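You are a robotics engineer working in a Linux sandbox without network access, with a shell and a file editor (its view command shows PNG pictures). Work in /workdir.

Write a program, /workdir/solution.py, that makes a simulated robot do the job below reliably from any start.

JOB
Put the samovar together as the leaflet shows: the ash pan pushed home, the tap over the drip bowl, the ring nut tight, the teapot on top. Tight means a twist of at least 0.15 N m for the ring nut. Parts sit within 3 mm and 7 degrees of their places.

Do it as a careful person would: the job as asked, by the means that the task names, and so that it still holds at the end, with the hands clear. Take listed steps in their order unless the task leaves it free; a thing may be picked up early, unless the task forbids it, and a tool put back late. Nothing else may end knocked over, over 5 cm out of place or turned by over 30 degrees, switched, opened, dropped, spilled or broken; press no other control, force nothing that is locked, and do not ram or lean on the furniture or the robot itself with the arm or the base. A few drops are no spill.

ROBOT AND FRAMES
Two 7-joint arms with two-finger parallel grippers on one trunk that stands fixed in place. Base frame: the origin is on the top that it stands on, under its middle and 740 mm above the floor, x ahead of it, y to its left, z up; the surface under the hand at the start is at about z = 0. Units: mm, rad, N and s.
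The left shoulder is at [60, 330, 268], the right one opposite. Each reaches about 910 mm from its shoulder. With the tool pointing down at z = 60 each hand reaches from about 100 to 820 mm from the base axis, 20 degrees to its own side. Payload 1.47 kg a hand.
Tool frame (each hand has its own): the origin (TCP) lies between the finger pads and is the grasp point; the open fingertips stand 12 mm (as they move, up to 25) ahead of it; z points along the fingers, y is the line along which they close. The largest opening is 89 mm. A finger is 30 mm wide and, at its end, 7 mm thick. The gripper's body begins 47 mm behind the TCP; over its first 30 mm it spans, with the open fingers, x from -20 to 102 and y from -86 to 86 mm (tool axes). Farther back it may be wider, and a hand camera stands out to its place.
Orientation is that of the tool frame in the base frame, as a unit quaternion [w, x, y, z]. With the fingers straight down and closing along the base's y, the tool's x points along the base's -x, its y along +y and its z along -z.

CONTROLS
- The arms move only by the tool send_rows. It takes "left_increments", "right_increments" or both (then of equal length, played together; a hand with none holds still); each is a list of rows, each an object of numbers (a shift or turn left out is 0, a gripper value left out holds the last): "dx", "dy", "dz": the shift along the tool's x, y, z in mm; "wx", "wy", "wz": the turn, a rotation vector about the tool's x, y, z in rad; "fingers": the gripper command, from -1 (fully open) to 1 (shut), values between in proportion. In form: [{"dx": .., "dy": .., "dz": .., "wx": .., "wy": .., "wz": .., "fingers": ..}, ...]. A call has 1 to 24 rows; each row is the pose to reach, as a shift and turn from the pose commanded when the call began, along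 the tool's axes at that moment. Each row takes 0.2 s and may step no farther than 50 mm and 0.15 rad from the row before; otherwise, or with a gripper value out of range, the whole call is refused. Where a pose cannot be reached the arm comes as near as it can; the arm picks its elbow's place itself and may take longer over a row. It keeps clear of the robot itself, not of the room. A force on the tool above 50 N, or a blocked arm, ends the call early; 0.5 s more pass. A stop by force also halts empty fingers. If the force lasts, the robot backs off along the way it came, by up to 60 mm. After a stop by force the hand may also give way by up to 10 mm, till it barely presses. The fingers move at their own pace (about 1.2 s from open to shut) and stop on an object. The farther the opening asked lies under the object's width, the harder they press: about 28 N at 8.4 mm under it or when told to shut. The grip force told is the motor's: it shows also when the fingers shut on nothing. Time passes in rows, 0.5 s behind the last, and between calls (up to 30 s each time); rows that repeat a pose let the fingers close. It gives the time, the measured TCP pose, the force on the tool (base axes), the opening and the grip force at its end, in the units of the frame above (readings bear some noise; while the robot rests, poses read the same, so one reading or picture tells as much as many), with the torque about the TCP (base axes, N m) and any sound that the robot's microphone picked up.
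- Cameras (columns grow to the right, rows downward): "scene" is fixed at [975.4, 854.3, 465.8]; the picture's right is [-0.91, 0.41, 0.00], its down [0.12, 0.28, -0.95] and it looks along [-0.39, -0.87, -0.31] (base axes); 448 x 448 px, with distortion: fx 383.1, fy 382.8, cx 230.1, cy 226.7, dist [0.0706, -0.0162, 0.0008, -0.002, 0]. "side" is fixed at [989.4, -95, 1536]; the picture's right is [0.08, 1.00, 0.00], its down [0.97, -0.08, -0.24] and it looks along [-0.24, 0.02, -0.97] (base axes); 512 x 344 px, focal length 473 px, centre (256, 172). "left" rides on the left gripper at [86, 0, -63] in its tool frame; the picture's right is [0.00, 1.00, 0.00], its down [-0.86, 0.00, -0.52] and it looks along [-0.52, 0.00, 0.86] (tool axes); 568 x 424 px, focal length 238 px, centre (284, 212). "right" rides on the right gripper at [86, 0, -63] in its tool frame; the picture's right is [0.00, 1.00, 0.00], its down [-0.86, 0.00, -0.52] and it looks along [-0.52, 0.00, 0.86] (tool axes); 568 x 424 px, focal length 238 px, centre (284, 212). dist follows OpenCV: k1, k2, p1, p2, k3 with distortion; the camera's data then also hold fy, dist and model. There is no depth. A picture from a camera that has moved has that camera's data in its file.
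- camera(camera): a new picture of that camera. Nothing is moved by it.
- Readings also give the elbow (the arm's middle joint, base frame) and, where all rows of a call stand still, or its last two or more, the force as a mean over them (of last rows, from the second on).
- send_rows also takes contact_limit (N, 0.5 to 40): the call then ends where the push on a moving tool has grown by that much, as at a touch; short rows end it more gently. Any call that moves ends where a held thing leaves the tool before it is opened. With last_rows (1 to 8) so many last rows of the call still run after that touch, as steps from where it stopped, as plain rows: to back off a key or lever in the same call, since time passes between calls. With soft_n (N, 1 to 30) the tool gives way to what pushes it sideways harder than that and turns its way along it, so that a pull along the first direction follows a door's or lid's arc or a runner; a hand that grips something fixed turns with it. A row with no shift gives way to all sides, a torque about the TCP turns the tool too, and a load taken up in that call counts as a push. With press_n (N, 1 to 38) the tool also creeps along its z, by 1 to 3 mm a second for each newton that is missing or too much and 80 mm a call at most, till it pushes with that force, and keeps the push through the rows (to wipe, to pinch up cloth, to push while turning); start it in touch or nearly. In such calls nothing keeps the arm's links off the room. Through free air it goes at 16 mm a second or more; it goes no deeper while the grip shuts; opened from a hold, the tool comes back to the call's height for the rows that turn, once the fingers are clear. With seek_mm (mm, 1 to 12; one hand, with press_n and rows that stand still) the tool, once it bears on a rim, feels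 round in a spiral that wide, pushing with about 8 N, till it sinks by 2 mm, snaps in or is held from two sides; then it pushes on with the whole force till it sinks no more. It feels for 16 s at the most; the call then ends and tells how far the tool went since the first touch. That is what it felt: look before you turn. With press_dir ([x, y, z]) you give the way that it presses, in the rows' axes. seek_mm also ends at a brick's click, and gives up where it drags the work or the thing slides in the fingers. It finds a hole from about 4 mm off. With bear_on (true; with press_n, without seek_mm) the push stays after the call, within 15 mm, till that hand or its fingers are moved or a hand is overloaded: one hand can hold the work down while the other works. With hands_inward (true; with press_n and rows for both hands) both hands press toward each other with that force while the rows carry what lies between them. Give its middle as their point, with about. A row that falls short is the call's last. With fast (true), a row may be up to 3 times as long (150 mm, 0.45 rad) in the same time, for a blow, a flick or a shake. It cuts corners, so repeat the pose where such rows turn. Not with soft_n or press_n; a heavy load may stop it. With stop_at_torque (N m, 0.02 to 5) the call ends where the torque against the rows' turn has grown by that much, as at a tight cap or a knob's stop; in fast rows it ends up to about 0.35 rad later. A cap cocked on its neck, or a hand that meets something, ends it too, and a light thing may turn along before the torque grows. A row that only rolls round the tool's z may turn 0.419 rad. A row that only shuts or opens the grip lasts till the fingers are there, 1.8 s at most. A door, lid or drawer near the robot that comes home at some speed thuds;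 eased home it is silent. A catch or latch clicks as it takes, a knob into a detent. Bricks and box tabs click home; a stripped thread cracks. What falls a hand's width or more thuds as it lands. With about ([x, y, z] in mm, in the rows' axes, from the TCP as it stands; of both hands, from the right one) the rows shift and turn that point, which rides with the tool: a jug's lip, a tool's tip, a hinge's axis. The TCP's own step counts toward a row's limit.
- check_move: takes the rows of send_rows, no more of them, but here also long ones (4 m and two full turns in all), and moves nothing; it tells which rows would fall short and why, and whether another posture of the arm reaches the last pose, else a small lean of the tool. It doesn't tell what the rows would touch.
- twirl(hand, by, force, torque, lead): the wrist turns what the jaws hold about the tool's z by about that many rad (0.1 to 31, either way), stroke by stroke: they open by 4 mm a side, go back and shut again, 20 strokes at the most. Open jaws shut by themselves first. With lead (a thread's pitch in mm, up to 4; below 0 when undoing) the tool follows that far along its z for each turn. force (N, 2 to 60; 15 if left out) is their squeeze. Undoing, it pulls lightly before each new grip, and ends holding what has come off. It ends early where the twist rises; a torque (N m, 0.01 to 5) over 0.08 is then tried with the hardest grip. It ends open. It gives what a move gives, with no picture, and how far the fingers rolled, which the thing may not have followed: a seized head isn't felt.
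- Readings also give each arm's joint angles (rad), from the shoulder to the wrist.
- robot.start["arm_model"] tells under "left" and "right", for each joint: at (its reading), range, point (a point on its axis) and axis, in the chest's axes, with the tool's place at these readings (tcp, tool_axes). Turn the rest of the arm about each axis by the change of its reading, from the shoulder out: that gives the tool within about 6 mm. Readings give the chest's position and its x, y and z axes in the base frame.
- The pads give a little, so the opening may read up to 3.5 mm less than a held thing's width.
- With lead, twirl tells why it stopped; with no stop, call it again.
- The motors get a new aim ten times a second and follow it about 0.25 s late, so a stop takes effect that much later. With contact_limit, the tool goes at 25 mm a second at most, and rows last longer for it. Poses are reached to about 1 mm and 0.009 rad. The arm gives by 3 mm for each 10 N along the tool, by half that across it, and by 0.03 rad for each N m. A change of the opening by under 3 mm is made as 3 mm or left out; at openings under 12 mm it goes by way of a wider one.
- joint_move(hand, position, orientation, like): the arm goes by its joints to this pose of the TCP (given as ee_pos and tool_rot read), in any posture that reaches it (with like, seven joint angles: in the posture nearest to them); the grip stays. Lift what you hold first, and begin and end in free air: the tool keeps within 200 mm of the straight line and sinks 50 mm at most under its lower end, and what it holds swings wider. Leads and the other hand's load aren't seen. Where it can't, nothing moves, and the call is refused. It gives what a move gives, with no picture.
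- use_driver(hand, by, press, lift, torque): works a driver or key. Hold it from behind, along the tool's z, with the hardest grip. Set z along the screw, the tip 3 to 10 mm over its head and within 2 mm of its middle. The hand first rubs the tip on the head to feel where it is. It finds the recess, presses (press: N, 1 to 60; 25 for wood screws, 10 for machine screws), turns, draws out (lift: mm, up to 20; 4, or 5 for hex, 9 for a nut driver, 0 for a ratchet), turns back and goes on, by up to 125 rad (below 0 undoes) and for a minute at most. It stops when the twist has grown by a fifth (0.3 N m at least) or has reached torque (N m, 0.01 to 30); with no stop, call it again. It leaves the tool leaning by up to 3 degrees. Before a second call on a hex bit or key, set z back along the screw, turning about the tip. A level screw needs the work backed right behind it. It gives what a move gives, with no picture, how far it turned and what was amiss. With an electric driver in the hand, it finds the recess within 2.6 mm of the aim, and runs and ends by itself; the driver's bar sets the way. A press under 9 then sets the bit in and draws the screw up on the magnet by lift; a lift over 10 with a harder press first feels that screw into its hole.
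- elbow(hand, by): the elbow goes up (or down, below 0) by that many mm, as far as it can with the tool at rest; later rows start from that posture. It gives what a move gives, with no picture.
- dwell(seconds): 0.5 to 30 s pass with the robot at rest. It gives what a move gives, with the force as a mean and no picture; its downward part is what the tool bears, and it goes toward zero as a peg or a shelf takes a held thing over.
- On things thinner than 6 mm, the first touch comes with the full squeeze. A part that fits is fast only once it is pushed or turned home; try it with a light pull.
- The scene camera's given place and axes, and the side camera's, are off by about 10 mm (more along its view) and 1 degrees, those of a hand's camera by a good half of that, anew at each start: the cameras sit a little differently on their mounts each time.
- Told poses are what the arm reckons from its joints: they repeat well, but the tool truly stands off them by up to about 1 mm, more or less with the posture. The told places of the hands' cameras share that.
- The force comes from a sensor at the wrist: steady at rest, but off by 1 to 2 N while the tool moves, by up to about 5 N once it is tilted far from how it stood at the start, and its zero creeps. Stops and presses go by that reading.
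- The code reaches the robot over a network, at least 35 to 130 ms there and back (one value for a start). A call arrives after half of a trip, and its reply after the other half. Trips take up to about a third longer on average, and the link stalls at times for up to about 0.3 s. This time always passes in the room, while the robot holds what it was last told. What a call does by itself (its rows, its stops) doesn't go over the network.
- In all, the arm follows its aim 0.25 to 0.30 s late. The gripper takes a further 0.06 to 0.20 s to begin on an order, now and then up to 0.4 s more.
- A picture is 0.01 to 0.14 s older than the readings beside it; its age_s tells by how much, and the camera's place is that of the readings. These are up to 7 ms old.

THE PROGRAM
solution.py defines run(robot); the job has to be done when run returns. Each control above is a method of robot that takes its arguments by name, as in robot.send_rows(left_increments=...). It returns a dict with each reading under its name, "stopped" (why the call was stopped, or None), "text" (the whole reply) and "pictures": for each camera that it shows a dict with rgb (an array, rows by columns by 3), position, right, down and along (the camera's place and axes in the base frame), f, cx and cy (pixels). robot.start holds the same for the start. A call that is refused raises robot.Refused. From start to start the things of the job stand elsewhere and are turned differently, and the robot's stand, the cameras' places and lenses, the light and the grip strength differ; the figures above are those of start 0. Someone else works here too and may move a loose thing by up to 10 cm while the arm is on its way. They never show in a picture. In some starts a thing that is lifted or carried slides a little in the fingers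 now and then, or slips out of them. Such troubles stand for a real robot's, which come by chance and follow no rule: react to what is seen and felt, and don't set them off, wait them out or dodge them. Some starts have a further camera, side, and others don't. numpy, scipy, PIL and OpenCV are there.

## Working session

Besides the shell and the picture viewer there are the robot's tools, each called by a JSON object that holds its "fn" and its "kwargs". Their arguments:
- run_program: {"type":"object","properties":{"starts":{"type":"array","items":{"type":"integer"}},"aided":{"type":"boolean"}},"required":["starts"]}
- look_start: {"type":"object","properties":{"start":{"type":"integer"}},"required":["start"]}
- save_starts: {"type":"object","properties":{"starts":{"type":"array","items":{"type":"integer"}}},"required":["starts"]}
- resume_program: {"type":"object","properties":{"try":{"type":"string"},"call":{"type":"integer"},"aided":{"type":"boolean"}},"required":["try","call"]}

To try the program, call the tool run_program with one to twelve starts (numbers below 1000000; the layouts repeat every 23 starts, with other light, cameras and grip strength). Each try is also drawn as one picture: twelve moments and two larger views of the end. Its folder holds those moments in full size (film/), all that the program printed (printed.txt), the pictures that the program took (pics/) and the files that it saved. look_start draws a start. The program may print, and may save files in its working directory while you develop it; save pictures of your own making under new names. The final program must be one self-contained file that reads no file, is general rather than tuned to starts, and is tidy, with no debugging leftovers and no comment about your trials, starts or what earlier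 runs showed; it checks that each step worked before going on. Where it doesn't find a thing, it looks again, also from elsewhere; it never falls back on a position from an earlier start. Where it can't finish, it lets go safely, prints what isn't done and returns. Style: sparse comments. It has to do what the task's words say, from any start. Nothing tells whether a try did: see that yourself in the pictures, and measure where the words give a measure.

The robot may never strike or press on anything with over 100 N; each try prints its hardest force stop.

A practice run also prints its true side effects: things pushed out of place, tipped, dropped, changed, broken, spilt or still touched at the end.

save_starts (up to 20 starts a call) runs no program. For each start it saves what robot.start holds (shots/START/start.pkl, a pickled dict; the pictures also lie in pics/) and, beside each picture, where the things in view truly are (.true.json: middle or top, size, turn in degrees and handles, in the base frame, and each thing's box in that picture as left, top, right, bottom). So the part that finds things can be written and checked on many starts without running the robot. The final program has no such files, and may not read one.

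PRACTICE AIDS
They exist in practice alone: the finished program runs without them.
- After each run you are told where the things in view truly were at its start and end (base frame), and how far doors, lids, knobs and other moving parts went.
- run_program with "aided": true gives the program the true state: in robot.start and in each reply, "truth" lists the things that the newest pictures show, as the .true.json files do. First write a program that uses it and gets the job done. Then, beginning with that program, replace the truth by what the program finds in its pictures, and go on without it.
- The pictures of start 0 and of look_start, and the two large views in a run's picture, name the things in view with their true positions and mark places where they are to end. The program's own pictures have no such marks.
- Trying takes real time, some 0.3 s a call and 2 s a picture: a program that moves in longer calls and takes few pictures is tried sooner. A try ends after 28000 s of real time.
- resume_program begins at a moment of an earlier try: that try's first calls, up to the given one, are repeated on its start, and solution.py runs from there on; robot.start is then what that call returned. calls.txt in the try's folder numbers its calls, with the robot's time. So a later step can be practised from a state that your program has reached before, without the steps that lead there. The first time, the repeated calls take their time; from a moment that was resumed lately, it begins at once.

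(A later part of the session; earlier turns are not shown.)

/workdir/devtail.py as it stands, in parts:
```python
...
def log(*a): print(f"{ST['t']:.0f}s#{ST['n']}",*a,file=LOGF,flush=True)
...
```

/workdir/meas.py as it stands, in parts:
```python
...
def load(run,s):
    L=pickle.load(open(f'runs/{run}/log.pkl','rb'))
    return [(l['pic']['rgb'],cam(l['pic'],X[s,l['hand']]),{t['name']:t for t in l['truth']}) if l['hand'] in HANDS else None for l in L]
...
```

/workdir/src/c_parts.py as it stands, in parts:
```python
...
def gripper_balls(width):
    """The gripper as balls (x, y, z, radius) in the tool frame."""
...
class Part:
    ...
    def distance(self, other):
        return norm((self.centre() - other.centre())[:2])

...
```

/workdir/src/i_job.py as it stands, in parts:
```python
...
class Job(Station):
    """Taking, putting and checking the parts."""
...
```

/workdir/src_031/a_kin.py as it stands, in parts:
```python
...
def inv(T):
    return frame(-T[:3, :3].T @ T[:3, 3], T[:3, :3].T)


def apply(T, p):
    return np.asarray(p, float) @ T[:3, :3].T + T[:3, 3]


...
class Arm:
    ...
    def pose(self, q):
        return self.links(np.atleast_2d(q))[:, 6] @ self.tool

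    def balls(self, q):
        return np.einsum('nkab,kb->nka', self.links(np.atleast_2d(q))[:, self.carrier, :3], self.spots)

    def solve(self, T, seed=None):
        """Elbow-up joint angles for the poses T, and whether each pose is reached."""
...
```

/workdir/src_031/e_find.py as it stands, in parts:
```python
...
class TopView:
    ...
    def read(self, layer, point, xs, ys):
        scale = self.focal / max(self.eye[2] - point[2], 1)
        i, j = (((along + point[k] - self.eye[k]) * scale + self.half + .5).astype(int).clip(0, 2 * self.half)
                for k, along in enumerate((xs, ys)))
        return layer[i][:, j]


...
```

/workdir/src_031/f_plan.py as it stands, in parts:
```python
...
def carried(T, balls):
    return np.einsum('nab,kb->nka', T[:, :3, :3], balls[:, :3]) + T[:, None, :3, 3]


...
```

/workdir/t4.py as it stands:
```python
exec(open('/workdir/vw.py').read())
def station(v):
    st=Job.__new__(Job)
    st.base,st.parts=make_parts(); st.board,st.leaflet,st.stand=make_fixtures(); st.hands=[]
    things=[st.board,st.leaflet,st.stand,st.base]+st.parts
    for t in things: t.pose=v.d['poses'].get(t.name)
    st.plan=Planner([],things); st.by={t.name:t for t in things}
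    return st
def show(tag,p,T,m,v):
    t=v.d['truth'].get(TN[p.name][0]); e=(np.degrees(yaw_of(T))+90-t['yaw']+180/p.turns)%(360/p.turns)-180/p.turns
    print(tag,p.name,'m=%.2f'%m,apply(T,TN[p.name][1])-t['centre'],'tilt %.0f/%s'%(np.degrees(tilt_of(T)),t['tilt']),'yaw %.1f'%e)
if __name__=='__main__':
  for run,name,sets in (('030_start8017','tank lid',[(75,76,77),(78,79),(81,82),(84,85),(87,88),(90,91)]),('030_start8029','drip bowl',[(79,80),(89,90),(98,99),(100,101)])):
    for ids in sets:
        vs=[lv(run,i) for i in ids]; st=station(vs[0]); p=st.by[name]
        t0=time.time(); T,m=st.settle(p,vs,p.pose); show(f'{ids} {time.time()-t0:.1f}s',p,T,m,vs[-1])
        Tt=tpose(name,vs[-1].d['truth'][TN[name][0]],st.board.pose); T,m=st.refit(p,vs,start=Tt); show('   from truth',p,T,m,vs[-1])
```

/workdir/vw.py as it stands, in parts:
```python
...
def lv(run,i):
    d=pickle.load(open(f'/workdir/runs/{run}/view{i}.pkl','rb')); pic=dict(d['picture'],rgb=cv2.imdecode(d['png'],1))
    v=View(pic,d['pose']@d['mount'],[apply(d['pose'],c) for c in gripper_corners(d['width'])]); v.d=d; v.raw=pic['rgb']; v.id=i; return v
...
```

```bash
cd /workdir; cat > t5.py <<'EOF'
exec(open('/workdir/t4.py').read().split("if __name__")[0])
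S=pickle.load(open('shots/0/start.pkl','rb'))
class R:
    start=S
    class Refused(Exception): pass
def setup(run,i):
    v=lv(run,i); job=Job(R)
    for t in job.plan.things: t.pose=v.d['poses'].get(t.name)
    for h in job.hands: h.q=h.rest; h.pose=h.arm.pose(h.rest)[0]
    h=[h for h in job.hands if h.name==v.d['hand']][0]
    return v,job,h
def detail(h,q,w,thing):
    T,grip,links=h.arm.pose(q),gripper_balls(w),h.arm.balls(q)
    p,r=np.concatenate([links,carried(T,grip)],1),np.r_[h.arm.radii,grip[:,3]]
    for n in range(len(p)):
        g=thing.shape.distance(apply(inv(thing.pose),p[n]),r+100)-r; k=g.argmin()
        print('  ',n,'gap %.1f ball %d'%(g[k],k),p[n,k],r[k],'tcp',T[n,:3,3])
if __name__=='__main__':
    v,job,h=setup('032_start10016',91); v2=lv('032_start10016',92)
    a,b=h.arm.solve(v.d['pose'])[0][0],h.arm.solve(v2.d['pose'])[0][0]
    print(a.round(2).tolist(),b.round(2).tolist(),v.d['pose'][:3,2].round(2).tolist(),v2.d['pose'][:3,2].round(2).tolist())
    detail(h,np.linspace(a,b,11),67.5,job.leaflet)
    for i in (37,38,39):
        v,job,h=setup('032_start10018',i); print(i,v.d['pose'].round(2).tolist()); detail(h,h.arm.solve(v.d['pose'])[0],24.7,job.base)
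EOF
export OMP_NUM_THREADS=1 OPENBLAS_NUM_THREADS=1; python3 t5.py; ls runs/032_start10018/film
```

```text
[-0.61, 0.3, 0.0, 1.94, 0.06, 0.88, -1.17] [-1.03, 0.71, 0.05, 1.53, 0.67, 1.37, -2.33] [0.05, 0.03, -1.0] [0.35, 0.61, -0.7]
   0 gap 68.7 ball 0 [  81.8 -345.4  353.9] 60.0 tcp [ 504.1 -629.7  135.5]
   1 gap 66.5 ball 0 [  83.9 -348.4  352.8] 60.0 tcp [ 498.1 -637.4  126.8]
   2 gap 64.3 ball 0 [  85.8 -351.6  351.4] 60.0 tcp [ 492.8 -644.1  118.9]
   3 gap 62.2 ball 0 [  87.4 -354.9  350. ] 60.0 tcp [ 488.4 -650.3  111.8]
   4 gap 60.3 ball 0 [  88.7 -358.4  348.4] 60.0 tcp [ 484.8 -656.1  105.8]
   5 gap 58.4 ball 0 [  89.7 -361.9  346.7] 60.0 tcp [ 482.1 -661.8  100.8]
   6 gap 56.7 ball 0 [  90.4 -365.5  344.9] 60.0 tcp [ 480.1 -667.6   97. ]
   7 gap 55.2 ball 0 [  90.9 -369.2  342.9] 60.0 tcp [ 478.7 -673.7   94.4]
   8 gap 53.8 ball 0 [  91.  -372.9  340.8] 60.0 tcp [ 477.7 -680.5   93.1]
   9 gap 52.6 ball 0 [  90.8 -376.5  338.6] 60.0 tcp [ 477.  -688.1   93. ]
   10 gap 51.5 ball 0 [  90.3 -380.2  336.2] 60.0 tcp [ 476.4 -696.7   94.2]
37 [[-0.01, 1.0, -0.01, 547.76], [1.0, 0.01, -0.09, -32.05], [-0.09, -0.01, -1.0, 62.77], [0.0, 0.0, 0.0, 1.0]]
   0 gap 59.9 ball 46 [531.4 -45.9  43.1] 4.0 tcp [547.8 -32.   62.8]
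38 [[0.25, -0.86, 0.44, 493.44], [-0.43, -0.5, -0.75, -56.43], [0.87, 0.0, -0.5, 96.24], [0.0, 0.0, 0.0, 1.0]]
   0 gap 63.2 ball 14 [485.4 -75.3  75.9] 4.0 tcp [493.5 -56.5  96.7]
39 [[-0.25, -0.87, -0.43, 607.91], [-0.43, 0.5, -0.75, -56.83], [0.87, 0.0, -0.5, 95.09], [0.0, 0.0, 0.0, 1.0]]
   0 gap 59.0 ball 46 [616.  -75.5  74.3] 4.0 tcp [607.9 -56.8  95.1]
00_0s.png
01_23s.png
02_91s.png
03_116s.png
04_164s.png
05_206s.png
06_297s.png
07_373s.png
08_514s.png
09_662s.png
10_865s.png
11_930s.png
```

```bash
cd /workdir; cat > lf2.py <<'EOF'
import pickle,sys,glob,os
for r in sorted(glob.glob('runs/0[123]*_start*')):
    if r<'runs/015': continue
    out=[]; last=None
    for i in range(500):
        f=f'{r}/view{i}.pkl'
        if not os.path.exists(f): break
        d=pickle.load(open(f,'rb')); t=(d['truth'] or {}).get('samovar leaflet')
        if t:
            cur=(tuple(int(x) for x in t['centre']),int(t['yaw']),t.get('tilt'))
            if cur!=last: out.append((i,d['call'],prev if last else None,d['hand'][0],cur))
            last=cur; prev=d['call']
    n=int(r.split('start')[1])
    if len(out)>1 and n%23!=2: print(r[5:],n%23,out)
EOF
python3 lf2.py; python3 - <<'EOF'
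import pickle
S=pickle.load(open('/workdir/shots/0/start.pkl','rb')); print(S['arm_model']['right'])
EOF
```

```text
016_start4008 6 [(9, 35, None, 'r', ((226, -349, 133), 91, 0)), (83, 293, 272, 'r', ((228, -349, 133), 91, 0))]
016_start4010 8 [(9, 35, None, 'r', ((234, -371, 133), 89, 0)), (88, 318, 314, 'r', ((238, -372, 133), 89, 0)), (95, 344, 341, 'r', ((240, -372, 133), 89, 0))]
016_start4017 15 [(0, 19, None, 'l', ((231, -420, 133), 86, 0)), (98, 356, 354, 'r', ((236, -422, 133), 85, 0))]
022_start7021 6 [(17, 39, None, 'r', ((226, -349, 133), 91, 0)), (99, 325, 322, 'r', ((234, -350, 133), 91, 0))]
025_start7019 4 [(17, 39, None, 'r', ((235, -322, 133), 87, 0)), (41, 104, 39, 'r', ((237, -324, 133), 87, 0)), (54, 171, 162, 'r', ((238, -320, 133), 86, 0)), (56, 177, 174, 'r', ((240, -321, 133), 86, 0)), (97, 278, 269, 'r', ((243, -322, 133), 86, 0)), (98, 281, 278, 'r', ((244, -323, 133), 86, 0)), (99, 285, 281, 'r', ((245, -323, 133), 86, 0)), (103, 299, 293, 'r', ((249, -321, 133), 86, 0)), (123, 396, 387, 'r', ((245, -321, 133), 86, 0))]
032_start10016 11 [(0, 21, None, 'l', ((234, -416, 133), 92, 0)), (92, 288, 286, 'r', ((245, -419, 133), 91, 0))]
{'at': [1.12661, -0.51382, -0.43982, 2.07171, -0.21118, 1.542, -2.4], 'range': [[-3.05433, 3.05433], [-2.02458, 2.05949], [-3.05433, 3.05433], [-0.05236, 3.15905], [-3.05433, 3.05433], [-1.65806, 3.10669], [-3.05433, 3.05433]], 'point': [[60.0, -330.0, 0.0], [60.0, -330.0, 0.0], [-1.9, -460.0, 255.2], [36.1, -432.3, 278.6], [300.6, -211.0, 344.7], [300.6, -211.0, 344.7], [356.6, -159.5, 247.7]], 'axis': [[0.0, 0.0, 1.0], [-0.903, 0.4297, 0.0], [-0.2112, -0.4438, 0.8709], [-0.6577, 0.7236, 0.2092], [0.7357, 0.6768, -0.0281], [-0.677, 0.7359, -0.0002], [0.0007, 0.0003, -1.0]], 'slides': [False, False, False, False,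 False, False, False], 'tcp': [356.7, -159.4, 97.9], 'tool_axes': [[-1.0, -0.0022, -0.0007], [-0.0022, 1.0, 0.0003], [0.0007, 0.0003, -1.0]]}
```

View /workdir/runs/032_start10016/film.png

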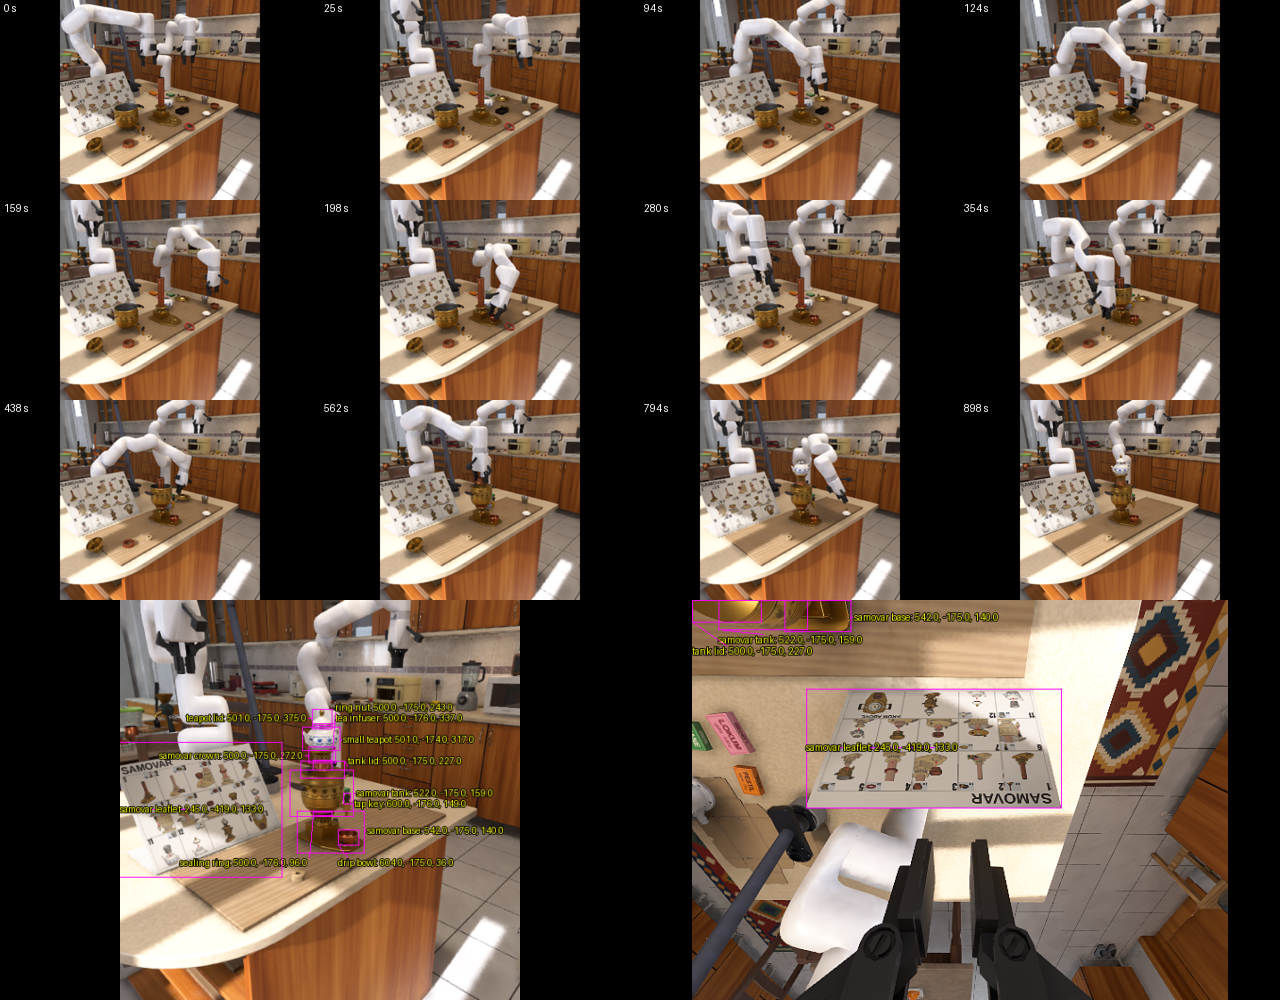

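```bash
cd /workdir; cat > lf3.py <<'EOF'
import pickle,sys,glob,os,re,numpy as np
for r in sorted(glob.glob('runs/0[123]*_start*')):
    if r[5:8] not in ('016','017','020','021','022','030','032'): continue
    out=[]; last=None; txt=open(r+'/log.txt').read()
    steps=[(int(m[1]),m[2].strip()) for m in re.finditer(r'#(\d+) ((?:mount|set_aside) [a-z ]+)',txt)]
    for i in range(500):
        f=f'{r}/view{i}.pkl'
        if not os.path.exists(f): break
        d=pickle.load(open(f,'rb')); t=(d['truth'] or {}).get('samovar base')
        if t:
            cur=np.array([*t['centre'][:2],t['yaw']])
            if last is not None and abs(cur-last).max()>2: out.append((prev,d['call'],[s for n,s in steps if n<=prev][-1:],(cur-last).astype(int).tolist()))
            last=cur; prev=d['call']
    n=int(r.split('start')[1])
    if out: print(r[5:],n%23,out)
EOF
python3 lf3.py; grep -h "SETBACK.*\(has moved\|not where it was\)" runs/0{17,20,21,22,30,32}*/log.txt | sed -E 's/^[^ ]* SETBACK //' | sort | uniq -c
```

```text
016_start4020 18 [(107, 117, ['set_aside samovar base'], [0, 3, 0])]
016_start4021 19 [(271, 275, ['mount tap key'], [40, -64, -64])]
017_start5032 18 [(47, 56, ['set_aside samovar base'], [-85, 52, 58])]
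021_start6021 18 [(70, 80, ['set_aside samovar base'], [-117, 61, -56])]
022_start6021 18 [(70, 80, ['set_aside samovar base'], [-117, 61, -55])]
030_start8029 2 [(152, 159, ['mount ash pan'], [-3, 2, 2])]
032_start10018 13 [(58, 67, ['mount ash pan'], [-7, 9, 6])]
      3 inspect the ash pan is not where it was
      1 inspect the crown is not where it was
      6 inspect the drip bowl is not where it was
      1 inspect the infuser is not where it was
      1 inspect the ring nut is not where it was
      7 inspect the samovar tank is not where it was
      1 inspect the sealing ring is not where it was
      1 inspect the tank lid is not where it was
      1 inspect the tap key is not where it was
      4 inspect the teapot is not where it was
      6 measure the samovar base is not where it was
      2 take the ash pan has moved
      1 take the crown has moved
      1 take the drip bowl has moved
      2 take the tank lid has moved
      1 take the tap key has moved
      1 take the teapot has moved
```

```bash
cd /workdir; ls; cat mk.sh; wc -l src/*.py solution.py
```

```text
__pycache__
ba2.py
ba_mounts.pkl
ba_test.py
bm.pkl
bm.py
bm0.py
cal.py
cm.py
cm2.py
d4
d5
dbg.py
dbg2.py
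dbg3.py
dev.py
devdrop.py
devlf.py
devres.py
devsq.py
devtail.py
devtumble.py
dimfit.py
dplot.py
dr.py
dry.py
e1.py
e2.py
e3.py
ed.py
fing.pkl
fing_fit.py
fl.py
fs.py
idx.pkl
idx.py
ja.py
kh.py
kin_test.py
lf.py
lf2.py
lf3.py
lg.sh
lib0.py
log.txt
lpose.pkl
meas.py
mk.sh
mont.py
mt.py
mv.py
o1.txt
o2.txt
offl.py
pics
plan_test.py
pres.py
runs
shapes0.py
shots
show2.py
sl.py
slips.py
sm.py
solution.py
src
src_025
src_030
src_031
src_v1
st.py
start0
t.py
t1.py
t2.py
t3.py
t4.py
t5.py
tp.py
tr.py
truth_all.txt
ts.py
v
vw.py
zoom.py
#!/bin/bash
cd /workdir; cat src/[a-z]_*.py "$@" > solution.py; python3 -m py_compile solution.py
   164 src/a_kin.py
   192 src/b_geo.py
   272 src/c_parts.py
   135 src/d_see.py
   209 src/e_find.py
   263 src/f_plan.py
   222 src/g_hand.py
   232 src/h_job.py
   529 src/i_job.py
  2326 solution.py
  4544 total
```

```bash
cd /workdir; cat src/f_plan.py
```

```text
# ---------------------------------------------------------------- planning

ROOMY = 35.
BACK = 70
APPROACH = 0, 15, 32, 50, BACK
HOVER = 22
SAG = 3.5


def carried(T, balls):
    return np.einsum('nab,kb->nka', T[:, :3, :3], balls[:, :3]) + T[:, None, :3, 3]


def backed(T, distance):
    return shifted(T, -distance * T[..., :3, 2])


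def raised(T, height):
    return shifted(T, height * UP)


def standoff(entry, gap):
    """The offset that stands off the start of a way in by that gap."""
    return entry + gap * (UP + unit(entry * [1, 1, 0]))


def strain(q):
    """How near postures come to stretched, singular or limited ones."""
    return (6 * (1 - q[..., 3]).clip(0) + .25 * abs(q[..., 4]) + 5 * (.4 - abs(q[..., 5])).clip(0)
            + .05 * abs(q[..., 6]) + 4 * (abs(q[..., 6]) - 2.45).clip(0))


def clearance(p, r, thing):
    """How far each set of balls keeps from the thing."""
    local, far = apply(inv(thing.pose), p), ROOMY + thing.margin
    near, gap = within(local, thing.shape.bounds, r + far), np.full(p.shape[:2], far)
    if near.any():
        radii = np.broadcast_to(r, near.shape)[near]
        gap[near] = thing.shape.distance(local[near], radii + far) - radii
    return gap.min(1)


def shortest_path(cost):
    """The nodes from 0 to 1; none if there is no way."""
    length, previous = dijkstra(cost, indices=1, return_predecessors=True)
    path = [0] if np.isfinite(length[0]) else []
    while path and path[-1] != 1:
        path.append(previous[path[-1]])
    return path


class Planner:
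    """Chooses grips, viewpoints and paths that keep clear of everything whose pose is known."""

    def __init__(self, hands, things):
        self.hands, self.things, self.ignored = hands, things, []

    def known(self, *but):
        return [t for t in self.things if t.pose is not None and t not in (*but, *self.ignored)]

    def room(self, hand, q, width, things, target=None, load=None):
        """For each posture its spare room to the other arm, the table, postures found blocked and each thing."""
        T, grip, links = hand.arm.pose(q), gripper_balls(width), hand.arm.balls(q)
        p, r = np.concatenate([links, carried(T, grip)], 1), np.r_[hand.arm.radii, grip[:, 3]]
        other = self.hands[hand is self.hands[0]]
        p2 = np.r_[other.arm.balls(other.q)[0], apply(other.pose, [(20, 0, -70), (0, 0, -20)])]
        gaps = [(norm(p[:, r > 15, None] - p2, axis=3) - r[r > 15, None] - np.r_[other.arm.radii, 95, 65])
                .min((1, 2)) - 20, (p[..., 2] - r - np.where(r > 15, 24, 0)).min(1)]
        gaps += [norm(links - stuck, axis=2).max(1) - 25 for stuck in hand.blocked]
        if load:
            p, r = np.concatenate([p, carried(T @ hand.held, load.balls)], 1), np.r_[r, load.balls[:, 3]]
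        gaps += [clearance(p, r, t) - (-1 if t is target else 1 if t.placed else t.margin) for t in things]
        return np.array(gaps).T.clip(None, ROOMY)

    def rate(self, hand, legs, target=None):
        """Costs of alternative ways through legs of (poses, width, things); also the postures at the first leg."""
        first, ok = hand.arm.solve(legs[0][0])
        live = np.flatnonzero(ok)
        q, worst = first[live], np.zeros(len(live))
        for T, width, things in legs:
            if len(live):
                step, ok = hand.arm.solve(T[live], q)
                gaps = self.room(hand, step, width, things, target)
                ok &= (abs(step - q).max(1) < 1.2) & (gaps.min(1) > (-SAG if hand.load else 0))
                worst = np.maximum(worst, strain(step) + (6 / (gaps.clip(0) + 3) - 6 / (ROOMY + 3)).sum(1))
                live, q, worst = live[ok], step[ok], worst[ok]
        cost = np.full(len(first), np.inf)
        cost[live] = worst
        return cost, first

    def rate_takes(self, hand, part, T):
        legs = [(backed(T, d), part.opening, self.known()) for d in APPROACH]
        return self.rate(hand, legs + [(raised(T, z), part.width, self.known(part)) for z in (25, 60)], part)[0]

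    def rate_puts(self, hand, part, T, entry):
        things = self.known(part)
        legs = [(backed(T, d), part.width + 10, things) for d in (0, 20, 45, BACK)]
        legs += [(shifted(T, t * entry), part.width, things) for t in np.arange(1, 0, -25 / (norm(entry) + 1))[::-1]]
        return self.rate(hand, legs + [(shifted(T, standoff(entry, HOVER)), part.width, things)])[0]

    def takes(self, hand, part):
        """Tool poses (turn, grip) that take the part where it lies, and their costs."""
        turned = np.concatenate([part.twins(part.pose @ upright((0, 0, 0), a), part.spins) for a in part.play])
        T = turned[:, None] @ part.grips
        cost = self.rate_takes(hand, part, T.reshape(-1, 4, 4)).reshape(T.shape[:2])
        for R in part.tried:
            cost += .7 * ((T[..., :3, :3] * R).sum((2, 3)) > 2.8)
        return T, cost + part.awkwardness() + 8 * abs(part.play).repeat(part.spins)[:, None]

    def puts(self, hand, part, place, entry, grips):
        """The part's poses at `place` (twin), and the costs (twin, grip) of putting it there."""
        twins = part.twins(place, part.spins)
        T = twins[:, None] @ grips
        cost = self.rate_puts(hand, part, T.reshape(-1, 4, 4), entry).reshape(T.shape[:2])
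        swept = np.concatenate([carried(shifted(twins, d), part.balls) for d in (0, entry, standoff(entry, HOVER))], 1)
        for thing in self.known(part) if entry.any() else ():
            if thing.on and not thing.placed:
                cost[clearance(swept, 2, thing) < 1] = np.inf
        return twins, cost

    def hauls(self, hand, part, place, grips):
        """For each grip the cost of taking a bulky part straight to `place`, as high as it is to be lifted."""
        way = raised(np.array([between(part.pose, place, t) for t in np.linspace(0, 1, 13)]), part.lift)
        passed, things = [*raised(way, 10), *[raised(place, 30)] * bool(part.lift)], self.known(part)
        if min(clearance(carried(np.array(passed), part.balls), 2, thing).min() for thing in things) < 6:
            return np.inf
        return self.rate(hand, [(T @ grips, part.width, things) for T in way])[0]

    def can_take(self, part):
        return any(np.isfinite(self.takes(hand, part)[1]).any() for hand in self.hands)

    def can_put(self, part):
        return any(np.isfinite(self.puts(hand, part, *part.lead_in(), part.grips)[1]).any() for hand in self.hands)

    def transfer(self, part, place, entry, takes=None):
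        """The best (hand, tool pose, grip) that takes the part so that it can be put at `place`, or None."""
        best, least = None, np.inf
        for hand, (T, cost) in zip(self.hands, takes or [self.takes(hand, part) for hand in self.hands]):
            usable = np.isfinite(cost).any(0)
            if usable.any():
                cost = cost[:, usable] + self.puts(hand, part, place, entry, part.grips[usable])[1].min(0)
                if part.bulky and np.isfinite(cost.min()):
                    cost += self.hauls(hand, part, place, part.grips[usable])
                if cost.min() < least:
                    i, j = np.unravel_index(cost.argmin(), cost.shape)
                    best, least = (hand, T[:, usable][i, j], part.grips[usable][j]), cost.min()
        return best

    def without(self, things, test):
        self.ignored = things
        passed, self.ignored = test(), []
        return passed

    def blockers(self, test, suspects):
        """The fewest and smallest suspects that have to go for the test to pass; none if that isn't enough."""
        if not self.without(suspects, test):
            return []
        for part in sorted(suspects, key=lambda part: -part.shape.radius):
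            rest = [p for p in suspects if p is not part]
            if self.without(rest, test):
                suspects = rest
        return suspects

    def free_spots(self, part, board, shunned):
        """Free poses on the board, the likeliest first: level, or on its side for a part that is held by its foot."""
        cell, corner = 4, board.shape.bounds[0, :2] - 120
        size = (-2 * corner / cell).astype(int)

        def cells(p):
            return tuple(np.moveaxis(((p[..., :2] - corner) / cell).astype(int).clip(0, size - 1), -1, 0))

        back, free = inv(board.pose), np.ones(size, np.uint8)
        for thing in self.known(part, board):
            cv2.fillConvexPoly(free, cv2.convexHull(np.int32(cells(apply(back @ thing.pose, thing.shape.skin))).T
                                                    [:, ::-1].copy()), 0)
        space = cell * cv2.distanceTransform(free, cv2.DIST_L2, 5)
        tilt, (x, y, top) = tilt_of(part.pose), board.shape.bounds[1] - 3
        stance = resting(part.shape, about_y(tilt * (.44 if tilt > UPTURNED else 1)), 0) if part.footed else np.eye(4)
        yaws = np.arange(0, 360, 30 if part.turns < ROUND or part.footed else 360)
        T = np.array([upright((a, b, top), rad(yaw)) for a in np.arange(-x, x, 20) for b in np.arange(-y, y, 20)
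                      for yaw in yaws]) @ stance
        foot = carried(T, part.balls[part.balls[:, 2] < 5])
        T = T[(abs(foot[..., :2]) < [x - 8, y - 8]).all((1, 2))]
        gap = space[cells(carried(T, part.balls))].min(1)
        T, gap = board.pose @ T[gap > 12], gap[gap > 12]
        p = T[:, :2, 3]
        cost = (150 / gap.clip(0, 50) + (200 - norm(p - shunned[:2], axis=1)).clip(0) / 25
                + (norm(p, axis=1) - 620).clip(0) / 40 + norm(p - part.pose[:2, 3], axis=1) / 200)
        while len(T):
            spot = T[cost.argmin()]
            yield spot
            unlike = (norm(T[:, :2, 3] - spot[:2, 3], axis=1) > 50) | (T[:, :2, 1] @ spot[:2, 1] < .8)
            T, cost = T[unlike], cost[unlike]

    def viewpoint(self, hand, target, distance, part=None, besides=()):
        """The cheapest (cost, posture) for a picture of the target from a direction unlike `besides`."""
        R = np.array([hand_axes(rad(h), rad(p)) for h in range(0, 360, 30) for p in (-12, 3, 18, 45, 60, 72)])
        sight = R @ unit(MOUNT[:3, :3] @ [0, -.15, 1])
        eye = target - distance * sight
        T = np.array([frame(e - r @ MOUNT[:3, 3], r) for e, r in zip(eye, R)])
        q, ok = hand.arm.solve(T)
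        cost = strain(q) + .4 * abs(q - hand.q).max(1) + 6 * (sight[:, 2] + .85).clip(0)
        for other in besides:
            cost += 30 * (sight @ unit(target - other) - .78).clip(0)
        for thing in self.known(part):
            back = inv(thing.pose)
            for k in np.flatnonzero(ok):
                spots = target + 20 * ring_points(1, 0, np.arange(5) * 1.26) - 25 * sight[k]
                cost[k] += 5 * thing.shape.hides(apply(back, spots), apply(back, eye[k])).mean()
        ok[ok] = self.room(hand, q[ok], hand.width, self.known()).min(1) > 16
        cost[~ok] = np.inf
        return cost.min(), q[cost.argmin()]

    def route(self, hand, goal):
        """Postures that lead to the goal by straight moves of the joints, or None."""
        things, (start, end) = self.known(hand.load), hand.arm.pose([hand.q, goal])
        stops, seeds = [], []
        for T, q in (start, hand.q), (end, goal):
            inward = unit((hand.arm.shoulder - T[:3, 3]) * [1, 1, 0])
            ways = [lift * UP + pull * inward for lift, pull in product((70, 150, 250, 360), (0, 90, 200))]
            ways += [lift * UP - back * T[:3, 2] for lift, back in product((0, 100), (60, 130))]
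            ways += list(ring_points(65, 25, np.arange(6) * np.pi / 3))
            stops += [shifted(T, way) for way in ways]
            seeds += [q] * len(ways)
        long_way = -2 * np.pi * np.sign(yaw_of(end @ inv(start)))
        for t, height, swing in product((.17, .33, .5, .67, .83), (300, 440), (0, long_way)):
            T = between(start, end, t)
            inward = unit((hand.arm.shoulder - T[:3, 3]) * [1, 1, 0])
            stops.append(frame([*(T[:3, 3] + 70 * inward)[:2], height], about_z(t * swing) @ T[:3, :3]))
            seeds.append(hand.q + t * (goal - hand.q))
        q, ok = hand.arm.solve(stops, np.array(seeds))
        nodes = np.r_[[hand.q, goal, hand.rest], q[ok & (np.array(stops)[:, 2, 3] < 700)]]
        spare = self.room(hand, nodes, hand.width, things, load=hand.load).min(1)
        for gap, lean in (ROOMY - 1, .4), (15, .4), (7, 1):
            cost = 1 + abs(nodes[:, None] - nodes).max(2) + .1 * norm(nodes[:, None] - nodes, axis=2)
            blocked = np.r_[False, False, spare[2:] < gap]
            cost[blocked], cost[:, blocked] = np.inf, np.inf
            while path := shortest_path(cost):
                for a, b in zip(path, path[1:]):
                    if not self.passable(hand, nodes[a], nodes[b], spare[[a, b]], things, gap, lean):
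                        cost[a, b] = cost[b, a] = np.inf
                        break
                else:
                    return nodes[path[1:]]
        return None

    def passable(self, hand, a, b, spare, things, gap, lean):
        t = np.linspace(0, 1, int(25 * abs(b - a).sum() ** .7) + 6)[:, None]
        q = a + t * (b - a)
        T = hand.arm.pose(q)
        p = T[:, :3, 3]
        stray = norm(p - p[0] - t * (p[-1] - p[0]), axis=1).max()
        if stray > 170 or p[:, 2].min() < min(p[[0, -1], 2]) - 35 or p[:, 0].min() < min(230, *p[[0, -1], 0]) - 1:
            return False
        if hand.load:
            tilt = np.arccos((T @ hand.held)[:, 2, 2].clip(-1, 1))
            if tilt.max() > max(tilt[[0, -1]]) + lean:
                return False
        need = np.min([gap + 0 * t[:, 0], spare[0] - 1 + .25 * norm(p - p[0], axis=1),
                       spare[1] - 1 + .25 * norm(p - p[-1], axis=1)], 0)
        return bool((self.room(hand, q, hand.width, things, load=hand.load).min(1) >= need).all())
```

```bash
cd /workdir; cat src/a_kin.py; cat dry.py; cat t5.py
```

```text
"""Assemble the samovar in the leaflet's order.

Parts are found by fitting their outlines to hand-camera pictures, grips and
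paths are chosen with a model of the arms and the table, and each part is
lowered by feel and checked before the next one is taken.
"""
from contextlib import contextmanager, suppress
from functools import partial
from itertools import combinations, islice, product

import cv2
import numpy as np
from scipy.optimize import least_squares, linear_sum_assignment
from scipy.sparse.csgraph import dijkstra
from scipy.spatial import ConvexHull
from scipy.spatial.distance import cdist
from scipy.spatial.transform import Rotation

HANDS = ('left', 'right')
UP = np.array([0., 0., 1.])
rad = np.radians
norm = np.linalg.norm


# ---------------------------------------------------------------- frames

def frame(p=(0, 0, 0), R=None):
    T = np.eye(4)
    T[:3, 3] = p
    if R is not None:
        T[:3, :3] = R
    return T


def turn(v):
    return Rotation.from_rotvec(v).as_matrix()


def turn_of(R):
    return Rotation.from_matrix(R).as_rotvec()


def about_z(a):
    return turn([0, 0, a])


def about_y(a):
    return turn([0, a, 0])


def inv(T):
    return frame(-T[:3, :3].T @ T[:3, 3], T[:3, :3].T)


def apply(T, p):
    return np.asarray(p, float) @ T[:3, :3].T + T[:3, 3]


def shifted(T, d):
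    T = np.array(T)
    T[..., :3, 3] += d
    return T


def unit(v):
    return v / np.maximum(norm(v, axis=-1, keepdims=True), 1e-9)


def wrap(a):
    return (a + np.pi) % (2 * np.pi) - np.pi


def yaw_of(T):
    return np.arctan2(T[1, 0] - T[0, 1], T[0, 0] + T[1, 1])


def tilt_of(T):
    return np.arccos(np.clip(T[2, 2], -1, 1))


def upright(p, yaw=0.):
    return frame(p, about_z(yaw))


def hand_axes(heading, pitch):
    """Tool axes with the camera toward `heading` and the fingers leaning that way by `pitch`."""
    return about_z(heading) @ about_y(-pitch) @ np.diag([1., -1., -1.])


def between(A, B, t):
    return frame(A[:3, 3] + t * (B[:3, 3] - A[:3, 3]), A[:3, :3] @ turn(t * turn_of(A[:3, :3].T @ B[:3, :3])))


# ---------------------------------------------------------------- arms

# link, place on the upstretched arm (x, z from the shoulder), radius
ARM_BALLS = [(2, 0, 90, 60), (2, 0, 150, 60), (2, 10, 200, 60), (2, 30, 245, 64), (2, 52, 293, 76), (3, 0, 320, 66),
             (4, -25, 390, 60), (4, -25, 460, 60), (4, -25, 530, 60), (4, -25, 590, 64), (4, -25, 636, 72),
             (5, -101, 620, 58), (5, -101, 675, 54), (5, -101, 722, 48)]


class Arm:
    """Batched kinematics of one arm."""

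    def __init__(self, model, chest):
        self.limits = np.array(model['range'])
        self.origin = np.array(model['at'])
        self.axis = unit(np.array(model['axis']) @ chest[:3, :3].T)
        self.point = apply(chest, model['point'])
        u, _, v = np.linalg.svd(np.array(model['tool_axes']).T)
        self.tool = chest @ frame(model['tcp'], u @ v)
        self.cross = np.array([np.cross(np.eye(3), a) for a in self.axis])
        self.shoulder = self.point[0]
        self.sense = np.sign(self.axis[0, 2])
        straight = self.links(np.zeros((1, 7)))[0]
        self.carrier = [link for link, *_ in ARM_BALLS]
        self.radii = np.array([r for *_, r in ARM_BALLS])
        self.spots = np.array([[*apply(inv(straight[link]), self.shoulder + (x, 0, z)), 1]
                               for link, x, z, _ in ARM_BALLS])

    def links(self, q):
        d = q - self.origin
        M = np.zeros(d.shape + (4, 4))
        M[..., :3, :3] = (np.eye(3) + np.sin(d)[..., None, None] * self.cross
                          + (1 - np.cos(d))[..., None, None] * (self.cross @ self.cross))
        M[..., :3, 3] = self.point - np.einsum('njab,jb->nja', M[..., :3, :3], self.point)
        M[..., 3, 3] = 1
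        for j in range(1, 7):
            M[:, j] = M[:, j - 1] @ M[:, j]
        return M

    def pose(self, q):
        return self.links(np.atleast_2d(q))[:, 6] @ self.tool

    def balls(self, q):
        return np.einsum('nkab,kb->nka', self.links(np.atleast_2d(q))[:, self.carrier, :3], self.spots)

    def solve(self, T, seed=None):
        """Elbow-up joint angles for the poses T, and whether each pose is reached."""
        T = np.asarray(T).reshape(-1, 4, 4)
        if seed is None:
            w = T[:, :3, 3] - 247 * T[:, :3, 2] - self.shoulder
            q = np.tile([0., 0.2, 0., 1.6, 0., 1.2, 0.], (len(T), 1))
            q[:, 0] = self.sense * np.arctan2(w[:, 1], w[:, 0])
            D = self.pose(q)[:, :3, :3].transpose(0, 2, 1) @ T[:, :3, :3]
            q[:, 6] = self.sense * np.arctan2(D[:, 1, 0] - D[:, 0, 1], D[:, 0, 0] + D[:, 1, 1])
        else:
            q = np.array(np.broadcast_to(seed, (len(T), 7)), float)
        ease = np.diag([0, 0, 2., 0, .25, 0, 0])
        for _ in range(22):
            M = self.links(q)
            now = M[:, 6] @ self.tool
            a = np.einsum('njab,jb->nja', M[..., :3, :3], self.axis)
            p = np.einsum('njab,jb->nja', M[..., :3, :3], self.point) + M[..., :3, 3]
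            J = np.concatenate([np.cross(a, now[:, None, :3, 3] - p), 200 * a], 2)
            e = np.c_[T[:, :3, 3] - now[:, :3, 3], 200 * turn_of(T[:, :3, :3] @ now[:, :3, :3].transpose(0, 2, 1))]
            miss = norm(e, axis=1)
            H = J @ J.transpose(0, 2, 1) + ease + (.2 + 15 * miss)[:, None, None] * np.eye(7)
            step = np.linalg.solve(H, J @ e[..., None] - (q @ ease)[..., None])[..., 0]
            q += step / np.maximum(1, abs(step).max(1, keepdims=True) / .5)
            q[:, :6] = np.clip(q[:, :6], self.limits[:6, 0] + .05, self.limits[:6, 1] - .05)
            q[:, 3] = np.maximum(q[:, 3], .5)
        q[:, 6] = wrap(q[:, 6])
        return q, (miss < 1) & (q[:, 3] < 2.8) & (abs(q[:, 6]) < self.limits[6, 1] - .08)
"""Kinematic dry run on made-up layouts, with perfect perception."""
import glob,pickle,sys,time,types
for f in sorted(glob.glob('src/[a-z]_*.py')): exec(open(f).read())
np.set_printoptions(precision=0,suppress=True,linewidth=200)
S=pickle.load(open('shots/0/start.pkl','rb'))
NOM={'samovar base':(13,0,42.2,0),'ash pan':(15,162,0,16.7),'drip bowl':(110,140,0,0),'sealing ring':(110,-135,0,0),'samovar tank':(-67,-215,23,0),'tap key':(108,-222,0,0),'tank lid':(-90,355,0,0),'ring nut':(110,-340,0,0),'crown':(-50,-420,0,0),'teapot':(-100,186,0,0),'infuser':(50,280,0,0),'teapot lid':(110,340,0,0)}
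REACH={'drip bowl':260,'sealing ring':250,'tap key':250,'ring nut':130,'ash pan':170,'infuser':160,'teapot lid':150,'samovar base':130}
def layout(job,seed):
    rng=np.random.default_rng(seed)
    B=job.board.pose=frame([rng.choice([530,580,580,630]),rng.choice([-175,-175,-125,-125,-75,-75,-25,175]),0])
    job.stand.pose=B@frame(job.stand.at); job.unseen.pose=None
    job.leaflet.pose=B@upright((-320+rng.uniform(-30,35),-243+rng.uniform(-20,20),0),rad(rng.uniform(-10,10)))
    P=[job.base]+job.parts
    def at(p,x,y,yaw):
        R=about_z(yaw); off=abs(x)>182 or abs(y)>445
        return B@frame(np.array([x,y,0 if off else 12])-R@[*NOM[p.name][2:],0],R)
    for p in P: p.pose=at(p,*NOM[p.name][:2],0)
    def free(p,T):
        a=apply(T,p.balls[:,:3])[:,:2]
        for o in P+[job.leaflet,job.stand]:
            if o is p or (o is job.stand and p.name=='tap key'): continue
            h=cv2.convexHull(apply(o.pose,o.balls[:,:3])[:,:2].astype(np.float32))
            if max(cv2.pointPolygonTest(h,(float(u),float(v)),True) for u,v in cv2.convexHull(a.astype(np.float32))[:,0])>-18 or norm((o.centre()-apply(T,p.shape.centre))[:2])<p.shape.radius: return False
        return True
    for p in [P[i] for i in rng.permutation(len(P))]+[job.base]*(seed%2):
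        big=p.shape.radius>100
        for _ in range(25 if not big else 6 if p is not job.base or seed%2==0 else 80):
            r=REACH.get(p.name,100); x,y=np.array(NOM[p.name][:2])+rng.uniform(-r,r,2)
            if abs(x)>(120 if big else 158) or abs(y)>(480 if p.name=='crown' else 420): continue
            T=at(p,x,y,rng.uniform(-np.pi,np.pi))
            if free(p,T): p.pose=T; break
LIE={'infuser':78,'crown':69,'drip bowl':84,'sealing ring':90,'ring nut':90}
class R:
    start=S
    class Refused(Exception): pass
OUT=[]; CUR=[None]
def jump(s,q): s.q=q; s.pose=s.arm.pose(q)[0]; return True
def move(s,T,pace=20,**k):
    q,ok=s.arm.solve(T,s.q)
    if not ok[0]: OUT.append('unreach')
    s.q,s.pose=q[0],T; return True
def grip(s,w):
    p=s.load or CUR[0]; s.width=max(w,p.width-1.5) if p else w
Hand.jump,Hand.move,Hand.grip=jump,move,grip
Hand.look=lambda s:types.SimpleNamespace(eye=apply(s.pose,MOUNT[:3,3]))
Hand.twirl=Hand.resists=lambda *a:True
Job.settle=lambda s,p,v,st:(st,.6 if v else 0)
Job.refit=lambda s,p,v,give=None,start=None,**k:(p.pose if start is None else start,.6 if v else 0)
def check_load(s,h,v): h.load.pose=h.load_pose()
Job.check_load=check_load; Job.sight=lambda *a:np.eye(4); Job.own_edges=lambda *a:1
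def search(s,p): p.lost=False
Job.search=search; Job.survey=lambda s:None
def wrap_(name,before=None):
    f=getattr(Job,name)
    def g(s,*a):
        if before: before(s,*a)
        try: return f(s,*a)
        except Setback as e:
            if name=='mount': OUT.append(f'<{a[0].name}: {e}>')
            raise
        finally:
            if name in('grasp','tighten'): CUR[0]=None
            if name=='set_aside':
                p=a[0]; t=tilt_of(p.pose)
                if t<.7 or 'lid' in p.name: p.pose=upright([*p.pose[:2,3],12],yaw_of(p.pose))
                elif t<1.9:
                    ax=p.pose[:3,2]; p.pose=shifted(resting(p.shape,about_z(np.arctan2(ax[1],ax[0]))@about_y(rad(LIE[p.name])),12),p.centre()*[1,1,0])
                p.suit_grips()
    setattr(Job,name,g)
wrap_('grasp',lambda s,p,*a:CUR.__setitem__(0,p)); wrap_('tighten',lambda s,p:CUR.__setitem__(0,p)); wrap_('mount')
wrap_('set_aside',lambda s,p,w:OUT.append('M:'+p.name.split()[-1]))
_vo=Job.views_of
def views_of(s,p,*a):
    v=_vo(s,p,*a)
    if len(v)<2: OUT.append(f'views{len(v)}:{p.name}')
    return v
Job.views_of=views_of
def squared(s,t):
    n=[0]; g=Hand.back_off
    Hand.back_off=lambda h:(n.append(1),g(h))
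    try: s.square_up(t)
    except Setback as e: OUT.append(f'<sq {t.name} {e}>')
    Hand.back_off=g
    if len(n)==1: OUT.append('nosq:'+t.name)
def make(seed):
    job=Job(R); 
    for h in job.hands: jump(h,h.rest)
    layout(job,seed)
    if seed>=100:
        rng=np.random.default_rng(seed)
        for p in job.parts:
            if p.name in(('infuser','crown','drip bowl','teapot lid') if seed<200 else ('tank lid',)):
                p.pose=shifted(resting(p.shape,about_z(rng.uniform(0,6.3))@about_y(rad(126 if p.name=='teapot lid' else 180)),12),p.centre()*[1,1,0])
        if seed>=200:
            p=job.tank; R_=rests(p)[1+seed%6]; p.pose=shifted(resting(p.shape,about_z(rng.uniform(0,6.3))@R_,12),p.centre()*[1,1,0]); print('tank tilt',round(np.degrees(tilt_of(p.pose))))
    return job
def one(seed):
    job=make(seed); OUT.clear(); t=time.time(); b=job.base.pose.copy(); ok='ok'
    try:
        for p in job.parts:
            for k in range(3):
                try:
                    job.mount(p)
                    if p is job.tank: squared(job,p)
                    break
                except Setback:
                    if k==2:
                        if seed<100: raise
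                        p.pose,p.placed=p.home(),True
                        for h in job.hands: h.load=None
        for p in job.parts:
            if p.exposed:
                job.mount(p)
                if p.name=='tap key': squared(job,p)
        job.finish()
    except Setback: ok='FAIL'
    print(seed,ok,b[:2,3],'%.0f'%np.degrees(yaw_of(b)),' '.join(OUT),round(time.time()-t),flush=True)
if __name__=='__main__':
    for seed in eval(sys.argv[1]): one(seed)
exec(open('/workdir/t4.py').read().split("if __name__")[0])
S=pickle.load(open('shots/0/start.pkl','rb'))
class R:
    start=S
    class Refused(Exception): pass
def setup(run,i):
    v=lv(run,i); job=Job(R)
    for t in job.plan.things: t.pose=v.d['poses'].get(t.name)
    for h in job.hands: h.q=h.rest; h.pose=h.arm.pose(h.rest)[0]
    h=[h for h in job.hands if h.name==v.d['hand']][0]
    return v,job,h
def detail(h,q,w,thing):
    T,grip,links=h.arm.pose(q),gripper_balls(w),h.arm.balls(q)
    p,r=np.concatenate([links,carried(T,grip)],1),np.r_[h.arm.radii,grip[:,3]]
    for n in range(len(p)):
        g=thing.shape.distance(apply(inv(thing.pose),p[n]),r+100)-r; k=g.argmin()
        print('  ',n,'gap %.1f ball %d'%(g[k],k),p[n,k],r[k],'tcp',T[n,:3,3])
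if __name__=='__main__':
    v,job,h=setup('032_start10016',91); v2=lv('032_start10016',92)
    a,b=h.arm.solve(v.d['pose'])[0][0],h.arm.solve(v2.d['pose'])[0][0]
    print(a.round(2).tolist(),b.round(2).tolist(),v.d['pose'][:3,2].round(2).tolist(),v2.d['pose'][:3,2].round(2).tolist())
    detail(h,np.linspace(a,b,11),67.5,job.leaflet)
    for i in (37,38,39):
        v,job,h=setup('032_start10018',i); print(i,v.d['pose'].round(2).tolist()); detail(h,h.arm.solve(v.d['pose'])[0],24.7,job.base)
```

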